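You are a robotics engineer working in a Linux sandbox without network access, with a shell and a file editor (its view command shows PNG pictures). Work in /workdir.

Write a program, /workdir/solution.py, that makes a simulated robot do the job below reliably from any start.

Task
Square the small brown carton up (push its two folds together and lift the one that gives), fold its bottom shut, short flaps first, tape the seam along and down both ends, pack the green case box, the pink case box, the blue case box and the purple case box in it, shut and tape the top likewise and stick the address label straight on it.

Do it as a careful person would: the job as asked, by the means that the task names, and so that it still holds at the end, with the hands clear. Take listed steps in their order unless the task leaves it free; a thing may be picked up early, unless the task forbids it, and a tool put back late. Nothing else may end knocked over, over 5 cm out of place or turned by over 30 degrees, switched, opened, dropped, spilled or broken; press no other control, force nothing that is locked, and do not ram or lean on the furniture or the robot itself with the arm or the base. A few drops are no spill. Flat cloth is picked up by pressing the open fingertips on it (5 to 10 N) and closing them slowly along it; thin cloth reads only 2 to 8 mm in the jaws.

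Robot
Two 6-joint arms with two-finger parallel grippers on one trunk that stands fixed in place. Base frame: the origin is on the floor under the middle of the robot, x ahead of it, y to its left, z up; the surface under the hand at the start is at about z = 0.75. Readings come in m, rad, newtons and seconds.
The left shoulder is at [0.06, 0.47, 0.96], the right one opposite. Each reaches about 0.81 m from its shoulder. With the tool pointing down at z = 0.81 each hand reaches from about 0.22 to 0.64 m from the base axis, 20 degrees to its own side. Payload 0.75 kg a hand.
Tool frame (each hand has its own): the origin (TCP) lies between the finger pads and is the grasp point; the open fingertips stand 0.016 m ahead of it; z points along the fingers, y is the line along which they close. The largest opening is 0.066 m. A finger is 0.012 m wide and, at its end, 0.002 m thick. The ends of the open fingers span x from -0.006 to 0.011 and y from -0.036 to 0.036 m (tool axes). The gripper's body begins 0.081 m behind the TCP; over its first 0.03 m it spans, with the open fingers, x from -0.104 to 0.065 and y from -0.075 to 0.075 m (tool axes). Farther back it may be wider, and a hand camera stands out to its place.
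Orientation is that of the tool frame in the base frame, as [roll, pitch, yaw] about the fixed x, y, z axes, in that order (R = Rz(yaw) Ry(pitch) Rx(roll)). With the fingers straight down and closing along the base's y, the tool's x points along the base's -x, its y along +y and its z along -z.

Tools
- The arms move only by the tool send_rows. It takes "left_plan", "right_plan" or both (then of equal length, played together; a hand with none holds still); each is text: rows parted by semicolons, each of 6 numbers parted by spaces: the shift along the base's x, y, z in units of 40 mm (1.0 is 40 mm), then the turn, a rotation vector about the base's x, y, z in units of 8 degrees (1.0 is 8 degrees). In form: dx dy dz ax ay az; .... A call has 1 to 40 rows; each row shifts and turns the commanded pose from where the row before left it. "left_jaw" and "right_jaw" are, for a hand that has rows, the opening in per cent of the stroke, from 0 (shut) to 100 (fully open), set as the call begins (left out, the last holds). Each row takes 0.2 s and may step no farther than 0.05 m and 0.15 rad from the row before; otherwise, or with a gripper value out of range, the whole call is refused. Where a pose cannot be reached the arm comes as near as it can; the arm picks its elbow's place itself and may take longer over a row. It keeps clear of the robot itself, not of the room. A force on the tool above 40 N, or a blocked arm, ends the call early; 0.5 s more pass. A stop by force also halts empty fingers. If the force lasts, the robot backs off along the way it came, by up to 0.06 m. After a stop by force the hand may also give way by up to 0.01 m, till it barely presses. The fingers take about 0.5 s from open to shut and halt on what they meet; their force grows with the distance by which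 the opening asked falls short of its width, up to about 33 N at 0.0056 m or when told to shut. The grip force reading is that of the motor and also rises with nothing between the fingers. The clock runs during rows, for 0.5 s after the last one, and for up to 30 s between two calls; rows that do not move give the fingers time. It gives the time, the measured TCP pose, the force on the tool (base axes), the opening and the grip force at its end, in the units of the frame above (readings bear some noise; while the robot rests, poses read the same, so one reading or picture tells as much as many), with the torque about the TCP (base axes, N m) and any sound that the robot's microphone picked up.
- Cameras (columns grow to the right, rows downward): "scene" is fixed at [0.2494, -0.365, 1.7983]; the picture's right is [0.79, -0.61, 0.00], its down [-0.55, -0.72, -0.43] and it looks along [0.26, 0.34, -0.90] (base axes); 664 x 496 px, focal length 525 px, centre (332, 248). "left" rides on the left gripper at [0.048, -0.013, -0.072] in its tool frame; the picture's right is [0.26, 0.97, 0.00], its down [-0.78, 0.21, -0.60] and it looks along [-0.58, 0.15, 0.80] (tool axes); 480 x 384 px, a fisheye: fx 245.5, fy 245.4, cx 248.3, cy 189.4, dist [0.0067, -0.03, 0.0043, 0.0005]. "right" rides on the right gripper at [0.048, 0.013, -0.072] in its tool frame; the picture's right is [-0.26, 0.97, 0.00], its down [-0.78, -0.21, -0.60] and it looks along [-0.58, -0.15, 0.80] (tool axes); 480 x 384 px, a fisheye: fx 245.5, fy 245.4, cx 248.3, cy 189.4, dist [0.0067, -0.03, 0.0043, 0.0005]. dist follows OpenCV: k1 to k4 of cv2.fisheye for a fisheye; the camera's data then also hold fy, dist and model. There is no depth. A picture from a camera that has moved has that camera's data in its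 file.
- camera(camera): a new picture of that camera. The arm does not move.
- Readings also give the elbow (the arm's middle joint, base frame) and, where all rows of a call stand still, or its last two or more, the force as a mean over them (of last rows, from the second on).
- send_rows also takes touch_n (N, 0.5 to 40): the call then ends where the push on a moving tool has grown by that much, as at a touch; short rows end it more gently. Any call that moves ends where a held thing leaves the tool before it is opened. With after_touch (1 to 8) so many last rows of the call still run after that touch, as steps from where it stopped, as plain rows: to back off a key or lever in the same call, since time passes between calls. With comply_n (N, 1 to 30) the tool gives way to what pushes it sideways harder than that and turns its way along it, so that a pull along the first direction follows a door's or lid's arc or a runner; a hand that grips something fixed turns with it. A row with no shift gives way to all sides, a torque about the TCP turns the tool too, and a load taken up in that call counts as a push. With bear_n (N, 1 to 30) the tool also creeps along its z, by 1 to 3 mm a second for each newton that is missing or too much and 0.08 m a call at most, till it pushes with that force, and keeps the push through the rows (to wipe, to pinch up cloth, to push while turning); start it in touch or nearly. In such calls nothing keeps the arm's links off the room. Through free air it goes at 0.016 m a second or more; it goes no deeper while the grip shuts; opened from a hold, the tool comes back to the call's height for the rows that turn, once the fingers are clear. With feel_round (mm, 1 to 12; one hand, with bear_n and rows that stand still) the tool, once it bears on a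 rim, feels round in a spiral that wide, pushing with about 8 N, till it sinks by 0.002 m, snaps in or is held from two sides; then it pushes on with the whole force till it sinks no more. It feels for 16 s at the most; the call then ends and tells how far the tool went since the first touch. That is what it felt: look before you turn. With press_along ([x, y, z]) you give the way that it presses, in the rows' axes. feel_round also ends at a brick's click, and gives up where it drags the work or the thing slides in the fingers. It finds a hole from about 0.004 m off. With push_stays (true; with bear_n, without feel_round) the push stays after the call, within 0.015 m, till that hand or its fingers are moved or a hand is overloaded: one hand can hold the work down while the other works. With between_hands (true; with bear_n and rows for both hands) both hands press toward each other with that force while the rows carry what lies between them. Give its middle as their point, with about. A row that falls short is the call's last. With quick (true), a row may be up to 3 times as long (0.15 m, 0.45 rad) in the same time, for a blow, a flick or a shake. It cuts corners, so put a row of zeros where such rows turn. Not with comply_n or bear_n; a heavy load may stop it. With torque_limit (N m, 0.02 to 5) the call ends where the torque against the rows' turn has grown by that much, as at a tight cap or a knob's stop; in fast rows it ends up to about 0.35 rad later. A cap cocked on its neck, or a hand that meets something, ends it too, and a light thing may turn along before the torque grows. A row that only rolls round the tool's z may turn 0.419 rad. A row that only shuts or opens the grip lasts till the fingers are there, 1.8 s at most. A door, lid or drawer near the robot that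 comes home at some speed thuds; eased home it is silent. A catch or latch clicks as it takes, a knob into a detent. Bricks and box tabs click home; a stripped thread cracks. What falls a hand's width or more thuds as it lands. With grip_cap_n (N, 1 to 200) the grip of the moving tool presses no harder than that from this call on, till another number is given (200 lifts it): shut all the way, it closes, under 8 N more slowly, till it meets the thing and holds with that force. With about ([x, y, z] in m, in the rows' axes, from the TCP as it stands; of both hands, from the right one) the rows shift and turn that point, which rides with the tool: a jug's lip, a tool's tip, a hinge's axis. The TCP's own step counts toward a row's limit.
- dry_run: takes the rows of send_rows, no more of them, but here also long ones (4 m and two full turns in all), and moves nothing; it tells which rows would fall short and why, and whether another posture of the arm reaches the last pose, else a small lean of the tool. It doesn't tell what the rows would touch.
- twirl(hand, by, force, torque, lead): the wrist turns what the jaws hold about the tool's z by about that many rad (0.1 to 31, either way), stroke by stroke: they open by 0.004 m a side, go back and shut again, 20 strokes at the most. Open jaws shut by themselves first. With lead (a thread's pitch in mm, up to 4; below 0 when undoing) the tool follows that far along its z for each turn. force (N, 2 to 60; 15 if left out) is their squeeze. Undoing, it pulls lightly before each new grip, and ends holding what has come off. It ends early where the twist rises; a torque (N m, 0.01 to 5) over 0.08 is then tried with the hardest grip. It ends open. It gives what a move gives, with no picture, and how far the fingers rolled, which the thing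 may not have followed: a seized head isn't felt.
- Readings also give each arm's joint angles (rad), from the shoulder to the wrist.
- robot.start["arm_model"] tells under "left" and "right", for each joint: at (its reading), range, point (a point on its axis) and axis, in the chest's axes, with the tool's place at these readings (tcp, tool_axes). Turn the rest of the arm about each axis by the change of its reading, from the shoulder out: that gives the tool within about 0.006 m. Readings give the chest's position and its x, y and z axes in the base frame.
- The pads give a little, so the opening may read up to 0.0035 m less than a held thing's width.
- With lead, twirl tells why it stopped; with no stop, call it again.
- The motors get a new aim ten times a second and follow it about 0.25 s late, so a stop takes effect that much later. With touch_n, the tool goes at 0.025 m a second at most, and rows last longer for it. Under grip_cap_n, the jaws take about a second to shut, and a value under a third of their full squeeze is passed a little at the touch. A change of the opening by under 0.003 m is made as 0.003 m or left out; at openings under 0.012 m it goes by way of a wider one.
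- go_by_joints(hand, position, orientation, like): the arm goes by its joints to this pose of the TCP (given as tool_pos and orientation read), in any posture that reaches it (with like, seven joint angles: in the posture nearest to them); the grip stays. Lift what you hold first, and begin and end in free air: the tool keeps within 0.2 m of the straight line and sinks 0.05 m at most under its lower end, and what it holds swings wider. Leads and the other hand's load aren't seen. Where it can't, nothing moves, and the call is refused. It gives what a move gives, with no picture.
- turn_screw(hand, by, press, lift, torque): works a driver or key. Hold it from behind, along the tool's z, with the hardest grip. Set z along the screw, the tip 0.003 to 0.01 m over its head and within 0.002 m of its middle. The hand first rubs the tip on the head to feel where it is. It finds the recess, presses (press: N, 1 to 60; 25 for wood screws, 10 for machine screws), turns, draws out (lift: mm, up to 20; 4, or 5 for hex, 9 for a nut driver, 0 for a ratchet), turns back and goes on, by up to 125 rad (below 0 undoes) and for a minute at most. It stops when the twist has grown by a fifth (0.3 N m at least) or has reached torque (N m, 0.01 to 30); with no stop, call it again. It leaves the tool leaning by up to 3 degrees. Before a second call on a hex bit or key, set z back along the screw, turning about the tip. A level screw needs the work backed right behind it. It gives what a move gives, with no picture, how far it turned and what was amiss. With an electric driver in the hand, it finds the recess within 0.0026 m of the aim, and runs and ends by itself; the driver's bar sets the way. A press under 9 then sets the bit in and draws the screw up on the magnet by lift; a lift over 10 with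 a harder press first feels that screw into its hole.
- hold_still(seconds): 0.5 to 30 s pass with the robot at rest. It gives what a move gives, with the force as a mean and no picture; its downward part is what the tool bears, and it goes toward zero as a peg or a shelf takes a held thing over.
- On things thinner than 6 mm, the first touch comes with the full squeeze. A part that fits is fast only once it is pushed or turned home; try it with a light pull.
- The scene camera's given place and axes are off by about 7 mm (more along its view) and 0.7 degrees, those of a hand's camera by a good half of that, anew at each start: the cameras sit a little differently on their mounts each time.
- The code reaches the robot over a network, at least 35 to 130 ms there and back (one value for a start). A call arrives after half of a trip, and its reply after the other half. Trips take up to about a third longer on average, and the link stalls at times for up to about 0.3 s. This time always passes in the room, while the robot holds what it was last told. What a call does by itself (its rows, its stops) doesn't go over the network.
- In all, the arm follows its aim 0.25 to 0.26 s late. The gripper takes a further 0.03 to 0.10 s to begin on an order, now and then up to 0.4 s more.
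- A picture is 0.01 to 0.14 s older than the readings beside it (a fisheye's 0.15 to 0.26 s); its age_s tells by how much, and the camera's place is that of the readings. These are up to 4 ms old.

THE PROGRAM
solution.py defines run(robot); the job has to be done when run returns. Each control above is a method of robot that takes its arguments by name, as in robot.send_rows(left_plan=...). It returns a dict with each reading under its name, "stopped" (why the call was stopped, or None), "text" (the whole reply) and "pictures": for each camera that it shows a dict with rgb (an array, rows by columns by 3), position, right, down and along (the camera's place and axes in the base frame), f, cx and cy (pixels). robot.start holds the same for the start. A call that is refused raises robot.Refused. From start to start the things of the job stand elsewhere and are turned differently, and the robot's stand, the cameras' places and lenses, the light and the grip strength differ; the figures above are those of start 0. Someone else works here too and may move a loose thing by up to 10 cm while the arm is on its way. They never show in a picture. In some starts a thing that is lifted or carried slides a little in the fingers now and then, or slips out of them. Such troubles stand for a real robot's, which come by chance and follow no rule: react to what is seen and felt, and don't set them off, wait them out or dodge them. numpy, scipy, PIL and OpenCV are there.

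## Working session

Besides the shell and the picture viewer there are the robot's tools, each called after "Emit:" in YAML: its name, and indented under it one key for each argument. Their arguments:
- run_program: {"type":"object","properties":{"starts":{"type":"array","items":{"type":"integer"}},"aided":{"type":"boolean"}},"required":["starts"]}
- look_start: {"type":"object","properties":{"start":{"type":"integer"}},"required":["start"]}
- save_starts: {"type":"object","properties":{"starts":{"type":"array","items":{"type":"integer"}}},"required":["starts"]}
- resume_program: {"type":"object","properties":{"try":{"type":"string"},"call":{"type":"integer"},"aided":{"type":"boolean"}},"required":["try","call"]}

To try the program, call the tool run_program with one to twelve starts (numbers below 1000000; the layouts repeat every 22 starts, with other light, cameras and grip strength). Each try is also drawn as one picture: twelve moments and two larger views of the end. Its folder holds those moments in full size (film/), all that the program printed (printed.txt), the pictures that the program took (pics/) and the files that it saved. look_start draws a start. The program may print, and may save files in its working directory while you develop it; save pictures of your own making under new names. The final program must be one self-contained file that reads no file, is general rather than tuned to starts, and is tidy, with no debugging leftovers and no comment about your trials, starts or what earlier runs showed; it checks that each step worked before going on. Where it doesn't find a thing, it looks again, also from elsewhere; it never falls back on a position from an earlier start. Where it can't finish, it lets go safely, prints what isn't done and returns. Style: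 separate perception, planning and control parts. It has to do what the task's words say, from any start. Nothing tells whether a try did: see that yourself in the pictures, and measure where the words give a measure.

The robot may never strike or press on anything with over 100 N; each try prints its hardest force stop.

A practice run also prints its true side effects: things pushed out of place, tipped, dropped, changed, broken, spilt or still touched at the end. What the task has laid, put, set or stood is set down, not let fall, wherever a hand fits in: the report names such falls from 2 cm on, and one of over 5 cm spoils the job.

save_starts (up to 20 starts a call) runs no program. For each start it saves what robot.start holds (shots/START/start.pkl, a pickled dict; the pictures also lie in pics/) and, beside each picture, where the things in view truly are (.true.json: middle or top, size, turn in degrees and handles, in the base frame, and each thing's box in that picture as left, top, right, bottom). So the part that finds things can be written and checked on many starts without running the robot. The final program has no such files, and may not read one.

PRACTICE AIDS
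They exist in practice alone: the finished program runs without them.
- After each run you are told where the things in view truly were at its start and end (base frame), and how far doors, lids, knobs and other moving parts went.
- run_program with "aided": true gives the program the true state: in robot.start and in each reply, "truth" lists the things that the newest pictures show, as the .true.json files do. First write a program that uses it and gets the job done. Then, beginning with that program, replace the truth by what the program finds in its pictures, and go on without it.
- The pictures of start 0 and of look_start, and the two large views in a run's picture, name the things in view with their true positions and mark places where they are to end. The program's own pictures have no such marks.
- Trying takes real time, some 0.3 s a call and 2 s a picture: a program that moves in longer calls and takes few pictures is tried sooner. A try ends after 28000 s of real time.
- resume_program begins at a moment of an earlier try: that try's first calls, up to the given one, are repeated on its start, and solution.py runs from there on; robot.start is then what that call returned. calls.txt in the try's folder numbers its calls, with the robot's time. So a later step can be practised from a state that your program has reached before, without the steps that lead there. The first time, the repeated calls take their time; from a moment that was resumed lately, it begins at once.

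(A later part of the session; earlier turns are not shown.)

```bash
cd /workdir; time python3 tools/mock2.py 0-3 2>&1 | tail -20; cat final/i_folding.py; cat tools/dev.py; cat tools/ends.py; cat tools/sum.sh
```

```text
121 84 120 120  0 (8s) FAILED square #99 TypeError("'Carton' object is not subscriptable") verify:1501 < square:2013 
 1 (11s) FAILED square #105 TypeError("'Carton' object is not subscriptable") verify:1501 < square:2013 
 2 (9s) FAILED square #99 TypeError("'Carton' object is not subscriptable") verify:1501 < square:2013 
 3 (11s) FAILED square #106 TypeError("'Carton' object is not subscriptable") verify:1501 < square:2013 
# ======================================================================================
# The steps: folding the flaps
# ======================================================================================

END_FLAP = {'left': LEFT, 'right': RIGHT}
FOLDED_DOUBT = carton_doubt(place=0.008, yaw=3, shear=2, upper=2)
SET_SHARE = 0.6
SETTING_TIME = 12


class Folding(Skill):
    """Creased card springs back, and the light carton slides from any push that nothing balances. So the flaps
    are bent in pairs or with the carton pressed down, and held until the creases have set."""

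    def _inspect(self, expected, **more):
        """Takes the hands off and measures how the carton has come out."""
        self.world.expect('carton', expected.numbers, FOLDED_DOUBT)
        self.scout.park(*HANDS)
        views = self.scout.examine(FOLDED_DOUBT + carton_doubt(**more))
        if self.world.recognise(views, self.carton.after_mishap(), 0.01)[0]:
            raise Trouble('the flaps have not come out as they should')

    def short_flaps(self, deepest):
        """Bends both short flaps far in at once, so that they come to rest nearly level."""
        body = self.body
        self.scout.examine(STANDING_DOUBT / 2)

        def push(hand, angle, gap=0.0, force=3.5):
            tip, normal = self.carton.on_flap(END_FLAP[hand], angle, 0.062, 0.0035 + gap)
            way = -level(self.carton.out[END_FLAP[hand]])
            return (*with_tip(tip, pointing(way, np.interp(angle, (0, 90, 140), (40, 48, 61)))), -normal * force * (gap == 0))

        def both(*steps, speed=0.05, rest=0.0):
            body.move(speed, rest=rest, **{hand: [push(hand, *step) for step in steps] for hand in HANDS})

        first = self.carton.upper[[LEFT, RIGHT]].min()
        for hand in HANDS:
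            body.approach(hand, lambda: [push(hand, first, 0.022), push(hand, deepest)], [(0,)], 0, without=['carton'])
        self.confirm()
        both((first, 0.012))
        body.settle(*HANDS)
        if first < 30:
            both((first, 0, 0), (15,), (30,), (45,), (60,), (45, 0, 1), (28, 0, 0), (45,))
        both(*[(angle,) for angle in np.linspace(max(first, 60), deepest, 6)], rest=0.4)
        body.wait(SETTING_TIME)
        both((deepest - 15, 0, 2), (100, 0, 1), (80, 0, 0), (60, 0.02), (40, 0.04))
        self._inspect(self.carton.but(short=SET_SHARE * deepest, shear=0), short=6)
        if self.carton.upper[[LEFT, RIGHT]].min() < SET_SHARE * deepest - 14:
            raise Trouble('the short flaps did not stay down')

    def _fork(self, inset, height, roll, opening=WIDE, force=0.0):
        """The left hand astride the near flap's end: one fingertip is over the short flap, the other outside."""
        carton = self.carton
        tip = carton.at(HALF_LENGTH - inset, HALF_WIDTH - 0.042 - roll * 4e-5, LONG_RIM + height)
        return (*with_tip(tip, pointing(-carton.along, 30, -roll), opening / 2 + 0.001), -Z * force)

    def _thumb(self, height, force=0.0, inset=0.028):
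        """The right fingertips over the short flap at their end."""
        carton = self.carton
        return (*with_tip(carton.at(inset - HALF_LENGTH, -0.025, LONG_RIM + height), pointing(carton.along, 34)), -Z * force)

    def bend_near_flap(self):
        """Both hands press the short flaps down while the left one rolls the near flap in over them."""
        body, fork, thumb = self.body, self._fork, self._thumb
        rolls = (35, 48, 60, 75, 90, 102)
        body.approach('right', lambda: [thumb(0.05), thumb(-0.008)], [(0,)], 0, without=['carton'])
        body.approach('left', lambda: [fork(-0.02, 0.06, 15), fork(0.028, 0, 25), *[fork(0.028, 0, roll) for roll in rolls],
                                       fork(-0.045, 0.02, 75)], [(0,)], WIDE, without=['carton'])
        self.confirm()
        body.move(left=[fork(-0.01, 0.05, 15), fork(0.022, 0.035, 15)], right=[thumb(0.04), thumb(0.035)])
        body.settle(*HANDS)
        body.move(0.04, left=[fork(0.028, 0.006, 20), fork(0.028, -0.004, 25, force=15)], right=[thumb(0.006), thumb(-0.007, 12)])
        body.move(0.05, 20, left=[fork(0.028, -0.004, roll, force=15) for roll in rolls])
        for opening in (0.057, 0.048, 0.040):
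            body.move(jaws={'left': opening}, left=fork(0.028, -0.004, rolls[-1], opening, 15), grip=200, rest=0.4)
        body.wait(8)
        body.move(right=thumb(-0.007, 16), left=fork(0.028, -0.002, 98, 0.040, 2))
        body.move(jaws={'left': WIDE}, left=fork(0.028, 0.005, 90), rest=0.4)
        body.move(left=[fork(0, 0.008, 82), fork(-0.045, 0.02, 75)])
        body.move(0.04, right=[thumb(-0.002), thumb(0.03, 0, 0.01), thumb(0.05, 0, -0.03)])
        self._inspect(self.carton.but(upper=[87, 39, 87, self.carton.upper[FAR]]), upper=[0, 6, 0, 0])
        if self.carton.upper[NEAR] < 26:
            raise Trouble('the near flap did not bend')

    def long_flaps(self):
        """The left hand shuts the near flap while the right one stops the carton by the far flap. Then the left
        hand presses the carton down while the right one shuts the far flap."""
        body, before, flaps = self.body, self.carton, {'left': NEAR, 'right': FAR}

        def way(hand, steps, yaw, pitch, roll):
            """Each step: the angles of the near and the far flap, the gap to them, and the pushes on them."""
            poses, carton = [], self.carton
            for near, far, gap, *forces in steps:
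                angle, force = (near, forces[0]) if hand == 'left' else (far, forces[1])
                tip, normal = carton.on_flap(flaps[hand], max(angle, carton.upper[flaps[hand]]), 0.055, 0.002 + gap)
                axes = pointing(rz(yaw) @ carton.along * -SIDE[hand], pitch, roll)
                balance = carton.near * forces[1] * cos(far) * (hand == 'left' and near == 90)
                poses.append((*with_tip(tip + carton.along * 0.006 * SIDE[hand], axes), -normal * force - balance))
            return poses

        def both(*steps):
            body.move(0.04, **{hand: way(hand, steps, *chosen[hand]) for hand in HANDS})

        options = {'left': [(0, yaw, pitch, roll) for yaw in (30, 45) for pitch in (42, 50) for roll in (70, -70)],
                   'right': [(abs(yaw - 10) / 30 + abs(pitch - 42) / 30, yaw, pitch, roll)
                             for yaw in (0, 10, 20) for pitch in (35, 42, 50) for roll in (0, 25)]}
        passed = [(*step, 0, 0) for step in ((0, 0, 0.035), (0, 0, 0), (90, 0, 0), (90, 25, 0), (90, 50, 0), (90, 90, 0), (50, 50, 0.02))]
        shapes = [before.but(long=np.maximum(step[:2], before.upper[[NEAR, FAR]])).shape for step in passed]
        chosen = {}
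        for hand in HANDS:
            make = functools.partial(way, hand, passed)
            fit = clear_options(hand, make, options[hand], shapes, 0, 0.006, 0.06)
            chosen[hand] = body.approach(hand, make, fit, 0, without=['carton'])
        self.confirm()
        both((0, 0, 0.018, 0, 0))
        body.settle(*HANDS)
        both((0, 0, 0, 0, 0), *[(angle, 2, 0, angle / 20, 1.5) for angle in range(50, 91, 10)], (90, 2, 0, 14, 1.5))
        both(*[(90, angle, 0, 14, 5.5) for angle in range(10, 91, 10)], (90, 90, 0, 8, 8))
        body.wait(SETTING_TIME)
        both(*[(angle, angle, gap, force, force)
               for angle, gap, force in ((90, 0, 5), (78, 0, 3), (66, 0, 1.5), (54, 0.002, 0), (48, 0.025, 0))])
        self._inspect(self.carton.but(short=88, long=SET_SHARE * 90), long=3)
        if self.carton.upper[[NEAR, FAR]].min() < 44:
            raise Trouble('the long flaps did not stay down')


# ---------------- development hooks ----------------
import pickle as _pk, os as _os, glob as _gl, traceback as _tb, time as _tm, io as _io
np.set_printoptions(precision=3,suppress=True,linewidth=200)
_print=print
def print(*a,**k):
    t=' '.join(map(str,a))
    if DEV.get('mock'): return _print(t)
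    open('log.txt','a').write(t+'\n')
    if DEV.get('loud') or t.startswith(('FAILED','Trouble','Not done','END')): _print(t[:260])
class _Proxy:
    def __init__(s,r,n): s.r=r; s.n=n; s.start=r.start; s.Refused=r.Refused; s.truth={}; s.fresh=[]; s.last=r.start; s.pics=0
    def __getattr__(s,k):
        f=getattr(s.r,k)
        def call(**a):
            s.n+=1; r=f(**a)
            if 'time_s' in r: s.last=r
            if r.get('truth') is not None and k=='camera':
                t=r['truth']; s.fresh=t['things'] if isinstance(t,dict) else t; s.truth.update({x['name']:x for x in s.fresh})
            if r.get('stopped'): print('  #%d STOP %s'%(s.n,str(r['stopped'])[:90]))
            if r.get('heard') and DEV.get('heard',1): print('  #%d heard %s'%(s.n,r['heard']))
            return r
        return call
class _P(_pk.Pickler):
    def persistent_id(s,o):
        if isinstance(o,_Proxy): return 'robot'
        if isinstance(o,View): return 'none'
        if isinstance(o,type) and globals().get(o.__name__) is o: return 'class '+o.__name__
class _U(_pk.Unpickler):
    def persistent_load(s,k): return s.robot if k=='robot' else None if k=='none' else globals()[k[6:]]
def true_carton(fresh):
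    T={t['name'][19:]:t for t in fresh if 'carton' in t['name']}; A=[];B=[]
    for n,t in T.items():
        if n.endswith('flap') and 'pivot' in t:
            s,e=n.split()[:2]; e=1 if e=='top' else -1
            A.append({'front':(0,-.085,.0505*e),'back':(0,.085,.0505*e),'left':(.12,0,.047*e),'right':(-.12,0,.047*e)}[s]); B.append(t['pivot'])
    th=[T[k]['now'] for k in ('left wall','right wall') if k in T]+[180-T[k]['now'] for k in ('back wall',) if k in T]
    fl=lambda e:' '.join('%.0f'%T[k]['now'] if k in T else '?' for k in ['%s %s flap'%(s,e) for s in ('left','front','right','back')])
    o='th %s bot %s top %s'%(th[:1],fl('bottom'),fl('top'))
    if len(A)>2 and th:
        A=np.array(A); A[:,0]-=A[:,1]*cos(th[0]); A[:,1]*=sin(th[0]); B=np.array(B); R=Rotation.align_vectors(B-B.mean(0),A-A.mean(0))[0].as_matrix(); c=B.mean(0)-R@A.mean(0)
        o='%s yaw %.1f t %s '%(np.round(c*1e3).astype(int),math.degrees(math.atan2(-R[0,0],R[1,0])),np.round(R[:,2],2))+o
    elif '' in T: o='front %s yaw %s tilt %s '%(T['']['centre'],T['']['yaw']+90,T['']['tilt'])+(o if th else '')
    return o
def report(job,tag='',shoot=True,things=True):
    p=job.body.robot; w=job.world
    if DEV.get('mock'): return
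    if shoot: p.camera(camera='scene')
    if 'carton' in w:
        c=Carton(w['carton']); print('   %s est %s yaw %.1f roll %.0f sh %.1f up %s'%(tag,np.round(c.middle*1e3).astype(int),c.yaw,c.roll,c.shear,np.round(c.upper).astype(int)))
    if p.fresh:
        print('   %s tru %s'%(tag,true_carton(p.fresh)))
        T={t['name']:t for t in p.fresh}; o=[]
        for n in COLOURS:
            t=T.get(n+' case box')
            if t and n in w: e=w[n][:3]-t['centre']; o.append('%s %.0f %.0f %.0f'%(n[:2],*e[:2]*1e3,wrap(w[n][3]-t['yaw'],180)))
        if things and o: print('   box err',' | '.join(o))
def where(job,tag=''):
    b=job.body; o='   #%d %s'%(b.robot.n,tag); I=lambda v:' '.join('%d'%round(x) for x in v)
    for h,a in b.arms.items():
        if np.abs(a.goal-PARKED[h]).max()>0.01: o+=' |%s tip %s e(%s) F(%s) g%.1f'%(h[0].upper(),I(tip_of(a.pose)*1e3),I((tip_of(a.pose)-tip_of(a.wanted))*1e3),I(b.robot.last[h+'_contact_force']),a.gap*1e3)
    print(o)
def _wrap_moves(job):
    if not DEV.get('trace'): return
    for fn in ('move','settle'):
        def make(f,fn):
            def g(self,*a,**k):
                import sys; fr=sys._getframe(1)
                try: return f(self,*a,**k)
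                finally:
                    if job.tracing and fr.f_code.co_name not in ('travel','look_from'):
                        where(job,'%s:%d%s'%(fr.f_code.co_name,fr.f_lineno,fn[0]*(fn!='move')))
                        if DEV.get('truths') and fn=='move' and not DEV.get('mock'):
                            self.robot.camera(camera=DEV['truths'] if DEV['truths']!=1 else 'scene'); t=true_carton(self.robot.fresh)
                            if t!=getattr(job,'_t',''): print('        ',t)
                            job._t=t
            return g
        setattr(Body,fn,make(getattr(Body,fn),fn))
def _wrap_looks(job):
    f=Scout.look
    def g(self,camera,sought=None):
        v=f(self,camera,sought)
        if DEV.get('looks') or any(x is False and (camera=='scene' or n in (sought,'carton')) for n,x in v.items()): print('   #%d look %s'%(self.body.robot.n,camera),' '.join(n[:3]+{True:'+',False:'!',None:'?'}[x] for n,x in v.items() if DEV.get('looks') or x is False))
        if DEV.get('keep',1) and self.view is not None:
            _pk.dump(({**self.world.__dict__,'rim':None},self.view.given,self.view.fix,camera,{h:a.reading for h,a in self.body.arms.items()}),open('look%03d.pkl'%self.body.robot.n,'wb'))
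            img=np.ascontiguousarray(self.view.rgb[...,::-1]); sh=Shape.joined([self.world.shape(n) for n in self.world.things]); e=Edges(self.view,sh,self.view.fix)
            if len(e.panel):
                for p in self.view.project(e.points(sh)): cv2.circle(img,tuple(np.round(p*8).astype(int)),6,(0,0,255),-1,cv2.LINE_AA,3)
            cv2.imwrite('look%03d.jpg'%self.body.robot.n,img)
        return v
    Scout.look=g
def upgrade(job):
    w=job.world; job.boxes.packed=set(getattr(job.boxes,'packed',())); job.boxes.slots=job.boxes.slots[len(job.boxes.slots)+len(job.boxes.packed)-4:]
    if w.wall==NEAREST_WALL: w.wall=(w['gun'] if 'gun' in w else job.taping.gun_place)[1]-WALL_BEYOND_GUN
    for c in COLOURS:
        if c in w and len(w.things[c][0])==6: w.things[c]=(np.r_[w.things[c][0],.054],w.things[c][1])
    job.taping.taped=set(getattr(job.taping,'taped',())); job.taping.sealed=set(getattr(job.taping,'sealed',()))
    job.labelling.__dict__.setdefault('laid',getattr(job.labelling,'stuck',False))
    l=job.body.arms['right'].load
    if l is not None and l.name=='gun': l.shape=GUN; l.rest=Taping._raised(job.taping.gripped_at)
class _End(BaseException): pass
def run(robot):
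    proxy=_Proxy(robot,0); job=Job(proxy)
    if DEV.get('resume'):
        u=_U(open(DEV['resume'],'rb')); u.robot=proxy; proxy.n,name,state=u.load()
        for k,v in state.items():
            if k not in ('attempt','tracing'):
                if k in job.__dict__ and hasattr(v,'__dict__'): v.__dict__.update({a:b for a,b in job.__dict__[k].__dict__.items() if a not in v.__dict__})
                job.__dict__[k]=v
        upgrade(job)
        if DEV.get('fresh',1): job.tries.clear()
    job.tracing=False; _wrap_moves(job); _wrap_looks(job); plain=Job.attempt; seen=collections.Counter()
    if 'dev_setup' in globals(): dev_setup(job)
    def attempt(self,name,step):
        if name in ('box down','park'): return plain(self,name,step)
        key=name.replace(' ','_'); job.tracing=any(k==key or k==name.split()[-1]==name.replace('top ','').replace('bottom ','') for k in DEV.get('trace') or ()); t0=_tm.process_time()
        if 'dev_'+key in globals(): step=lambda:globals()['dev_'+key](job)
        def told():
            try: step()
            except Exception as e:
                tb=_tb.extract_tb(e.__traceback__); at=' < '.join('%s:%d'%(f.name,f.lineno) for f in tb[:0:-1][:4])
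                if not isinstance(e,(Trouble,proxy.Refused)) or DEV.get('mock'): print('FAILED',name,'#%d'%proxy.n,repr(e),at); raise _End
                print('   at #%d'%proxy.n,at); where(job); job.tracing=False; report(job,things=0); job.troubles=getattr(job,'troubles',0)+1
                if job.troubles>DEV.get('troubles',5): print('FAILED',name,'#%d'%proxy.n,repr(e)); raise _End
                raise
        plain(self,name,told); seen[key]+=1; tag=key+str(seen[key])*(seen[key]>1)
        if not DEV.get('mock'):
            job.tracing=False
            if not job.upset: report(job,things=DEV.get('boxes',0))
            _P(open('ck_%s.pkl'%tag,'wb')).dump((proxy.n,name,{k:v for k,v in job.__dict__.items() if k!='troubles'}))
            print('== %s #%d t%.0f'%(tag,proxy.n,proxy.last['time_s']))
        if DEV.get('until') in (tag,key.split('_')[-1]*(not key.startswith('slide'))): raise _End
    Job.attempt=attempt
    try: job.work(); DEV.get('mock') or print('END #%d t%.0f skew %s'%(proxy.n,proxy.last['time_s'],job.labelling.skew and round(job.labelling.skew,1)))
    except _End: pass
    return job

_tape_on=tape_on
def tape_on(view,carton,face):
    r=_tape_on(view,carton,face); DEV.get('mock') or print('   tape',view.camera,face,None if r is None else round(float(r),3)); return r
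_box_inside=box_inside
def box_inside(view,carton,colour):
    r=_box_inside(view,carton,colour); print('   inside',colour,r); return r
_recognise=World.recognise
def _rec(self,views,states,spread):
    k,c=_recognise(self,views,states,spread)
    if k: print('   recognised',k,len(views),np.round(c[k].numbers[:10],2))
    return k,c
World.recognise=_rec
"""ends.py RUN [starts]: per start: wall B/A after bottom, wall B/A after top, packed carton, final scene"""
import sys,glob,re,cv2,numpy as np,pickle
exec(open('/workdir/tools/F.py').read())
rows=[]
for d in sorted(glob.glob('/workdir/runs/%s_start*'%sys.argv[1]),key=lambda d:int(d.split('start')[-1])):
    if len(sys.argv)>2 and d.split('start')[-1] not in sys.argv[2:]: continue
    cam=[int(l.split()[0]) for l in open(d+'/calls.txt') if l.split()[0].isdigit() and 'camera' in l]
    pics=sorted(glob.glob(d+'/pics/*.png'),key=lambda f:int(os.path.basename(f).split('_')[0]))
    log=open(d+'/log.txt').read(); ims=[]
    def num(tag):
        m=re.findall(r'== %s\d* #(\d+)'%tag,log); return int(m[-1]) if m else None
    num_of=lambda f:int(os.path.basename(f).split('_')[0])
    off=num_of(pics[-1])-cam[-1]
    for tag in ('bottom_inspect','top_inspect'):
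        n=num(tag)
        for c in ('left','right'):
            f=[f for f in pics if c in os.path.basename(f) and n and num_of(f)<=n+off]
            ims.append(cv2.rotate(cv2.imread(f[-1]),cv2.ROTATE_180)[144:384,60:420] if f else np.zeros((240,360,3),np.uint8))
    for tag in ('slide_to_top_short','label'):
        n=num(tag); f=[f for f in pics if 'scene' in f and n and num_of(f)<=n+off]
        if not f: ims.append(np.zeros((240,240,3),np.uint8)); continue
        p=loadpic(f[-1]); P=(np.array([.43,-.1 if tag!='label' else -.16,.83])-p['position'])@np.column_stack([p['right'],p['down'],p['along']]); c=P[:2]/P[2]*p['f']+[p['cx'],p['cy']]; s=int(.36*p['f']/P[2])
        ims.append(cv2.resize(cv2.getRectSubPix(cv2.imread(f[-1]),(s,s),tuple(c)),(240,240),interpolation=cv2.INTER_CUBIC))
    r=cv2.resize(np.hstack(ims),None,fx=.75,fy=.75,interpolation=cv2.INTER_AREA); cv2.putText(r,d.split('start')[-1],(4,16),0,.6,(0,0,255),2); rows.append(r)
cv2.imwrite('/workdir/view/a.png',np.vstack(rows))
#!/bin/bash
# sum.sh RUN: the steps of each start in one line
for d in $(ls -d /workdir/runs/$1_start* | sort -V); do echo "-- ${d##*start}"; grep -E "^== |tape (left|right) [02]|Trouble|STOP|recognised|thud|FAILED" $d/log.txt | sed -E 's/ #[0-9]+ t[0-9]+//; s/^== //; s/stopped in row [0-9]+ //; s/; the commanded.*//; s/tape (left|right) [02] //; s/clear_/c_/; s/bottom_/b_/; s/slide_to_/>/; s/the held thing left the tool/left/' | tr '\n' ' ' | tr -s ' '; echo; done
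real	0m23.286s
user	0m39.546s
sys	0m0.105s
```

```bash
cd /workdir; cat final/e_control.py final/f_looking.py
```

```text
# ======================================================================================
# Control: soft joints with sag and friction, and the cameras
# ======================================================================================

ROW_TIME = 0.2
STIFFNESS = np.array([170, 200, 350, 70, 300, 20.0])
SAG = np.array([0, 3.9, 1.5, 15, 7, 0]) * 1e-3
PLAY = np.array([2.2, 10, 6.8, 2.2, 4, 2.2]) * 1e-3
PLAY_UNDER_LOAD = np.array([0, 1.25, 0, 0, 0, 0]) * 1e-3
MOST_TRIM = np.array([0.01] * 3 + [0.07] * 3)


class Halt(Trouble):
    """The robot ended a move early."""


class Arm:
    """One arm: its true joint angles as wanted and as read, and the pose that the robot aims at."""

    def __init__(self, hand, world):
        self.hand, self.world = hand, world
        self.reading = self.goal = self.aim = self.anchor = None
        self.push, self.side, self.trim = np.zeros(3), np.ones(6), np.zeros(6)
        self.opening = self.gap = WIDE
        self.load = None

    @property
    def joints(self):
        return self.reading + self.world.offsets(self.hand)

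    @property
    def pose(self):
        return fk(self.hand, self.joints)

    @property
    def wanted(self):
        return fk(self.hand, self.goal)

    @property
    def lag(self):
        """How far the hand is off its wanted place."""
        return self.pose[0] - self.wanted[0]

    def balls(self, opening=None):
        balls = hand_balls(self.hand, self.gap if opening is None else opening)
        return balls if self.load is None else np.vstack([balls, placed_balls(self.load.balls, self.load.pose)])

    def rest_here(self):
        """After a stop the robot aims at the pose that it reads."""
        self.goal = self.anchor = self.joints
        self.aim, self.push, self.trim = fk(self.hand, self.reading), np.zeros(3), np.zeros(6)

    def aim_for(self, q, push):
        """The pose to command so that the arm gets to q and pushes with that force there."""
        (at, axes), points, joint_axes = chain(self.hand, q)

        def torque(place, force):
            return (np.cross(joint_axes, place - points) * force).sum(1)

        elbow, wrist = points[2:4]
        weight = (torque(0.3 * points[1] + 0.7 * elbow, -7.8 * Z) * (np.arange(6) < 2)
                  + torque((elbow + wrist) / 2, -7.4 * Z) * (np.arange(6) < 3)
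                  + torque(wrist + axes @ [-0.008, 0, 0.085], -7.4 * Z))
        if self.load is None:
            target = q + torque(at + axes[:, 2] * TIP, push) / STIFFNESS
        else:
            target = q + (torque(at + axes @ self.load.pose[0], push)
                          + torque(at + axes @ self.load.middle, self.load.weight * Z)) / STIFFNESS
        moved = (target - self.anchor) * self.side
        self.side = np.where(moved < -0.0015, -self.side, self.side)
        self.anchor = np.where((moved > 0) | (moved < -0.0015), target, self.anchor)
        lead = self.side * (PLAY + PLAY_UNDER_LOAD * np.abs(weight)) - SAG * weight
        at, axes = fk(self.hand, target + lead - self.world.offsets(self.hand))
        return at + self.trim[:3], turn(self.trim[3:]) @ axes

    def leg(self, step, speed, spin):
        """For a step, given as joint angles or as (place, axes[, push]): its count of rows, and its points."""
        start, pose, pushed = self.goal, self.wanted, self.push
        straight = isinstance(step, tuple)
        end = step[:2] if straight else fk(self.hand, step)
        push = np.array(step[2], float) if straight and len(step) > 2 else np.zeros(3)
        far, angle = norm(end[0] - pose[0]), norm(rotvec(end[1] @ pose[1].T))
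        if not straight:
            change = np.abs(step - start)
            far, angle = max(far, change[:3].max() * 0.4), max(angle, change.max())

        def point(share):
            q = nearest(self.hand, between(pose, end, share), self.goal) if straight else start + (step - start) * share
            if q is None or np.abs(q - self.goal).max() > 1.0:
                raise Trouble(f'the {self.hand} arm cannot follow its way')
            self.goal, self.push = q, pushed + (push - pushed) * share
            return self.aim_for(q, self.push)

        time = max(far / speed, math.degrees(angle) / spin, norm(push - pushed) / 25)
        return max(1, math.ceil(time / ROW_TIME - 1e-6)), point


class Load:
    """A held thing: its pose in the tool's frame, its shape, the balls that wrap it, and its weight.
    `rest` are joint angles at which it can be held out of the way."""

    def __init__(self, name, pose, shape, balls, weight, rest=None):
        self.name, self.pose, self.shape, self.balls, self.weight, self.rest = name, pose, shape, balls, weight, rest

    @property
    def middle(self):
        return self.pose[0] + self.pose[1] @ self.balls[:, :3].mean(0)


class Body:
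    """Both arms and the cameras."""

    def __init__(self, robot, world):
        self.robot, self.world = robot, world
        self.arms = {hand: Arm(hand, world) for hand in HANDS}
        self.heard, self.adrift = '', set(HANDS)
        self._read(robot.start)
        for arm in self.arms.values():
            arm.rest_here()

    def _read(self, reply):
        for hand, arm in self.arms.items():
            arm.reading = np.delete(np.array(reply[f'{hand}_joint angles'], float), 2)
            arm.gap = reply[f'{hand}_finger_gap']
        self.heard += str(reply.get('heard') or '')

    def _send(self, aims, openings, options):
        """Sends each hand through its list of commanded poses. Card that merely brushes past both fingers
        makes the robot stop as for a lost load; the move then goes on from there."""
        arms, last = [self.arms[hand] for hand in aims], [self.arms[hand].aim for hand in aims]
        rows, short = [], set()
        for k, poses in enumerate(zip(*aims.values())):
            steps = np.array([np.r_[(p - q) / 0.04, rotvec(R @ S.T) / math.radians(8)] for (p, R), (q, S) in zip(poses, last)])
            parts = math.ceil(max(np.linalg.norm(steps.reshape(-1, 3), axis=1).max() / 1.04, 1e-3))
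            rows, last = rows + [(k, steps / parts)] * parts, poses
        for hand, opening in openings.items():
            self.arms[hand].opening = opening
            options = {**options, f'{hand}_jaw': min(100.0, 100 * opening / WIDE)}
        for first in range(0, len(rows), 40):
            plans = {f'{hand}_plan': '; '.join(' '.join(f'{v:.5f}' for v in steps[i]) for _, steps in rows[first:first + 40])
                     for i, hand in enumerate(aims)}
            reply = self.robot.send_rows(**plans, **options)
            self._read(reply)
            short.update(hand for hand in aims if f'{hand} hand out of reach' in reply['text'])
            if not reply['stopped']:
                continue
            self.adrift.update(aims)
            brushed = re.search(r'row (\d+) \((left|right) hand\): the held thing left', reply['stopped'])
            if not brushed or self.arms[brushed[2]].load is not None:
                for arm in arms:
                    arm.rest_here()
                raise Halt(reply['stopped'])
            for arm in arms:
                arm.aim = fk(arm.hand, arm.reading)
            k = rows[min(first + int(brushed[1]), len(rows)) - 1][0]
            return self._send({hand: poses[k:] for hand, poses in aims.items()}, openings, options)
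        for arm, pose in zip(arms, last):
            arm.aim = arm.aim_for(arm.joints, arm.push) if arm.hand in short else pose
        self.adrift |= short

    def move(self, speed=0.06, spin=30, jaws=None, rest=0, grip=None, **ways):
        """Takes the hands through their steps together. `jaws` are openings; `rest` is a time at the end."""
        ways = {hand: way if isinstance(way, list) else [way] for hand, way in ways.items()}
        arms = [self.arms[hand] for hand in HANDS if hand in ways or hand in (jaws or {})]
        before = [(arm.goal, arm.push, arm.side, arm.anchor) for arm in arms]
        aims = {arm.hand: [] for arm in arms}
        try:
            for k in range(max(map(len, ways.values()), default=0)):
                legs = {hand: self.arms[hand].leg(way[k], speed, spin) for hand, way in ways.items() if k < len(way)}
                count = max(rows for rows, _ in legs.values())
                for arm, share in itertools.product(arms, np.arange(1, count + 1) / count):
                    aims[arm.hand].append(legs[arm.hand][1](share) if arm.hand in legs else (aims[arm.hand] or [arm.aim])[-1])
        except Trouble:
            for arm, state in zip(arms, before):
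                arm.goal, arm.push, arm.side, arm.anchor = state
            raise
        for arm in arms:
            aims[arm.hand] += (aims[arm.hand] or [arm.aim])[-1:] * max(round(rest / ROW_TIME), not ways)
        self._send(aims, jaws or {}, {} if grip is None else {'grip_cap_n': grip})

    def settle(self, *hands, within=0.0015, tries=3):
        """In free air: takes out what the hands are still off their wanted poses."""
        for _ in range(tries):
            aims = {}
            for arm in (self.arms[hand] for hand in hands):
                (at, axes), (want_at, want_axes) = arm.pose, arm.wanted
                if norm(tip_of(arm.pose) - tip_of(arm.wanted)) > within or norm(rotvec(axes @ want_axes.T)) > 0.015:
                    short = arm.goal - arm.joints
                    arm.side = np.where(np.abs(short) > 0.003, np.sign(short), arm.side)
                    arm.trim = np.clip(arm.trim + 0.8 * np.r_[want_at - at, rotvec(want_axes @ axes.T)], -MOST_TRIM, MOST_TRIM)
                    aims[arm.hand] = [arm.aim_for(arm.goal, arm.push)]
            if not aims:
                return
            self._send(aims, {}, {})

    def room(self, hand, without=(), opening=None):
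        """The room as the hand finds it now, but for the named things or the other arm."""
        arm, other = self.arms[hand], self.arms[OTHER[hand]]
        shapes = [self.world.shape(name) for name in self.world.things if name not in without]
        other_arm = None if other.hand in without else arm_balls(other.hand, other.joints, other.balls())
        top = None if arm.load is None else arm.load.pose[1][:, 2]
        return Room(hand, arm.balls(opening), shapes, self.world.wall, other_arm, top)

    def _by_joints(self, hand, q):
        """Has the robot itself take the arm to q by its joints, after which its aim is known. Tells whether it did."""
        arm = self.arms[hand]
        place, axes = arm.aim_for(q, np.zeros(3))
        try:
            reply = self.robot.go_by_joints(hand=hand, position=place.tolist(), like=np.insert(q, 2, 0).tolist(),
                                            orientation=Rotation.from_matrix(axes).as_euler('xyz').tolist())
        except self.robot.Refused:
            return False
        self._read(reply)
        if reply['stopped']:
            arm.rest_here()
            raise Halt(reply['stopped'])
        arm.goal, arm.aim, arm.push = q, (place, axes), np.zeros(3)
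        self.adrift.discard(hand)
        return True

    def travel(self, hand, goal, opening=None):
        """Takes a hand through free air to those joint angles. Rows cannot lead the wrist through its straight
        position, so that part of the way is gone by the joints."""
        arm, jaws = self.arms[hand], None if opening is None else {hand: opening}
        speed, spin = (0.16, 36) if arm.load is None else (0.1, 25)
        for _ in range(3):
            room = self.room(hand, opening=max(arm.gap, opening or 0))
            way, arm.trim = [arm.goal, *free_way(room, arm.goal, goal)], np.zeros(6)
            if hand in self.adrift and room.clearance(arm.joints) > 0.03:
                self._by_joints(hand, arm.goal)
            steps = []
            for a, b in zip(way, way[1:]):
                if a[4] * b[4] < 0:
                    before, after = (a + (b - a) * np.clip((a[4] - side * np.sign(a[4])) / (a[4] - b[4]), 0, 1) for side in (0.3, -0.3))
                    self.move(speed, spin, jaws, **{hand: steps + [before]})
                    self._by_joints(hand, after)
                    steps = []
                steps.append(b)
            self.move(speed, spin, jaws, **{hand: steps})
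            off = arm.joints - goal
            if abs(goal[4]) < 0.3:
                off[[3, 5]] = off[3] + off[5]
            if np.abs(off).max() < 0.25:
                return
            arm.goal = arm.anchor = arm.joints
        raise Trouble(f'the {hand} arm did not get where it was sent')

    def approach(self, hand, make, options, opening=None, least=0.004, **room):
        """Chooses among the options and goes to the first pose of the best. Gives that option's arguments."""
        arguments, q, _ = choose(self.room(hand, opening=opening, **room), make, options, self.arms[hand].goal, least)
        self.travel(hand, q, opening)
        return arguments

    def listen(self):
        """The sounds since this was last asked."""
        heard, self.heard = self.heard, ''
        return heard

    def wait(self, seconds):
        self._read(self.robot.hold_still(seconds=seconds))

    def view(self, camera):
        picture = self.robot.camera(camera=camera)['pictures'][camera]
        return self.world.view(camera, picture, self.arms[camera].reading if camera in HANDS else None)


# ======================================================================================
# Looking about
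# ======================================================================================

PARKED = {'left': np.array([-0.05, -0.6, 1.8, 0, 1.7, 0]), 'right': np.array([-0.15, -0.6, 1.8, 0, 1.7, 0])}
# Views over the table: x and y of the spot looked at, then the camera's distance, bearing, elevation and roll.
ROUND = {'left': [(0.46, 0.22, 0.40, 150, 70, 0), (0.60, 0.10, 0.42, 160, 48, 25), (0.42, -0.04, 0.40, 95, 48, -30),
                  (0.42, 0.14, 0.36, 70, 66, -35), (0.46, 0.06, 0.38, 175, 58, 45)],
         'right': [(0.50, -0.48, 0.42, 180, 68, 0), (0.60, -0.16, 0.42, 200, 48, -25), (0.42, -0.04, 0.40, 265, 48, 30),
                   (0.44, -0.24, 0.36, 290, 66, 35), (0.48, -0.40, 0.38, 160, 58, -45)]}
OVER_THE_SIDE = (0.44, 0.52, 0.36, 180, 72, 0)
LYING_DOUBT = np.array([0.004, 0.004, 0, 3, 0, 0])


class Scout:
    """Takes the pictures that keep the estimate up to date. `lying` names the things that lie on the table."""

    def __init__(self, body):
        self.body, self.world, self.lying, self.view = body, body.world, set(BUILD), None
        self.surveyed = False

    def look(self, camera, sought=None):
        """Takes in a picture, looks in it for things that aren't where they were, and gives the verdicts."""
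        self.view = self.body.view(camera)
        verdict = self.world.learn(self.view)
        lost = [name for name in sorted(self.lying)
                if name not in self.world or (verdict[name] is False and (camera == 'scene' or name == sought))]
        trusted = camera == 'scene' or self.surveyed or any(verdict.values())
        if trusted and sum(self.world.find(self.view, name) for name in lost):
            verdict = self.world.learn(self.view)
        if verdict.get('gun') and not self.surveyed:
            self.world.wall = self.world['gun'][1] - WALL_BEYOND_GUN
        return verdict

    def park(self, *hands):
        for arm in (self.body.arms[hand] for hand in hands):
            rest = PARKED[arm.hand] if arm.load is None else arm.load.rest
            if rest is not None and np.abs(arm.goal - rest).max() > 0.01:
                self.body.travel(arm.hand, rest)

    def look_from(self, hand, x, y, distance, bearing, elevation, roll, height=TABLE, sought=None):
        def make(more, steeper):
            return [looking(hand, np.array([x, y, height]), distance + more, bearing, elevation + steeper, roll)]

        options = [(10 * more + 0.02 * abs(steeper), more, steeper) for more in (0, 0.04, 0.09) for steeper in (0, -10, 10)]
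        try:
            self.body.approach(hand, make, options, WIDE, least=0.03)
        except NoRoom:
            return {}
        self.body.move(rest=0.4, jaws={hand: WIDE})
        return self.look(hand, sought)

    def survey(self):
        """Finds all things, and learns from them how the cameras and the joints are off."""
        self.park(*HANDS)
        self.look('scene')
        for _ in range(2):
            for hand in HANDS:
                for spot in ROUND[hand]:
                    self.look_from(hand, *spot)
                self.park(hand)
            self.look('scene')
            missing = [name for name in BUILD if name not in self.world]
            if not missing and max(self.world.unsure(hand) for hand in HANDS) < 1.0:
                break
        if missing:
            raise Trouble('not found: ' + ', '.join(missing))
        self.surveyed = True

    def sees(self, name, doubt, *cameras):
        """Doubts a thing's numbers anew and tells whether any of the cameras finds it there."""
        self.world.expect(name, self.world[name], doubt)
        return any([self.look(camera, name).get(name) for camera in cameras])

    def locate(self, name, doubt=LYING_DOUBT):
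        """Makes sure where a thing is: from above, then with free hands out of the way, then with their cameras."""
        if self.sees(name, doubt, 'scene'):
            return
        self.park(*HANDS)
        if self.sees(name, 2.5 * np.array(doubt), 'scene'):
            return
        self.search(name)

    def search(self, name):
        """Looks all over the table for a thing: from above, and then with the free hands' cameras."""
        if name != 'carton':
            self.world.forget(name)
            if self.look('scene').get(name):
                return
        for hand in [hand for hand in HANDS if self.body.arms[hand].load is None]:
            spots = [OVER_THE_SIDE] * (hand == 'left' and name in COLOURS) + ROUND[hand]
            seen = any(self.look_from(hand, *spot, sought=name).get(name) for spot in spots)
            self.park(hand)
            if seen and self.look('scene').get(name) is not False:
                return
        raise Trouble(f'not found: {name}')

    def _from_sides(self):
        """Has each free hand look at the carton from its own side. Gives the views."""
        views = []
        for hand in [hand for hand in HANDS if self.body.arms[hand].load is None]:
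            x, y, height = Carton(self.world['carton']).middle
            if self.look_from(hand, x, y, 0.34, 118 * SIDE[hand], 38, 0, height + 0.03):
                views.append(self.view)
        return views

    def examine(self, doubt):
        """Finds the carton from above, and then looks at it from the sides. Gives the views."""
        self.locate('carton', np.maximum(doubt, carton_doubt(place=0.025, yaw=6)))
        return [self.view] + self._from_sides()

    def verify(self, expected, doubt):
        """Takes the hands off the carton and makes sure from above that it is in the expected state, and where."""
        self.world.expect('carton', expected.numbers, doubt)
        self.park(*HANDS)
        best, fitted = self.world.recognise([self.body.view('scene')], expected.after_mishap(), 0.015)
        if np.abs(fitted[best].numbers - expected.numbers).max() > 25:
            raise Trouble('the carton has not come out as it should')
        self.locate('carton', doubt)

    def take_stock(self):
        """After trouble: finds out where the carton is and in what state."""
        self.park(*HANDS)
        world, doubt = self.world, carton_doubt(place=0.008, yaw=3)
        states = Carton(world['carton']).after_mishap()
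        views = [self.body.view('scene')]
        best, fitted = world.recognise(views, states, 0.04)
        world.expect('carton', fitted[best].numbers, doubt)
        states = [state.but(place=found.middle[:2], yaw=found.yaw) for state, found in zip(states, fitted)]
        best, fitted = world.recognise(views + self._from_sides(), states, 0.01)
        world.expect('carton', fitted[best].numbers, doubt)
        self.park(*HANDS)
        self.look('scene')
```

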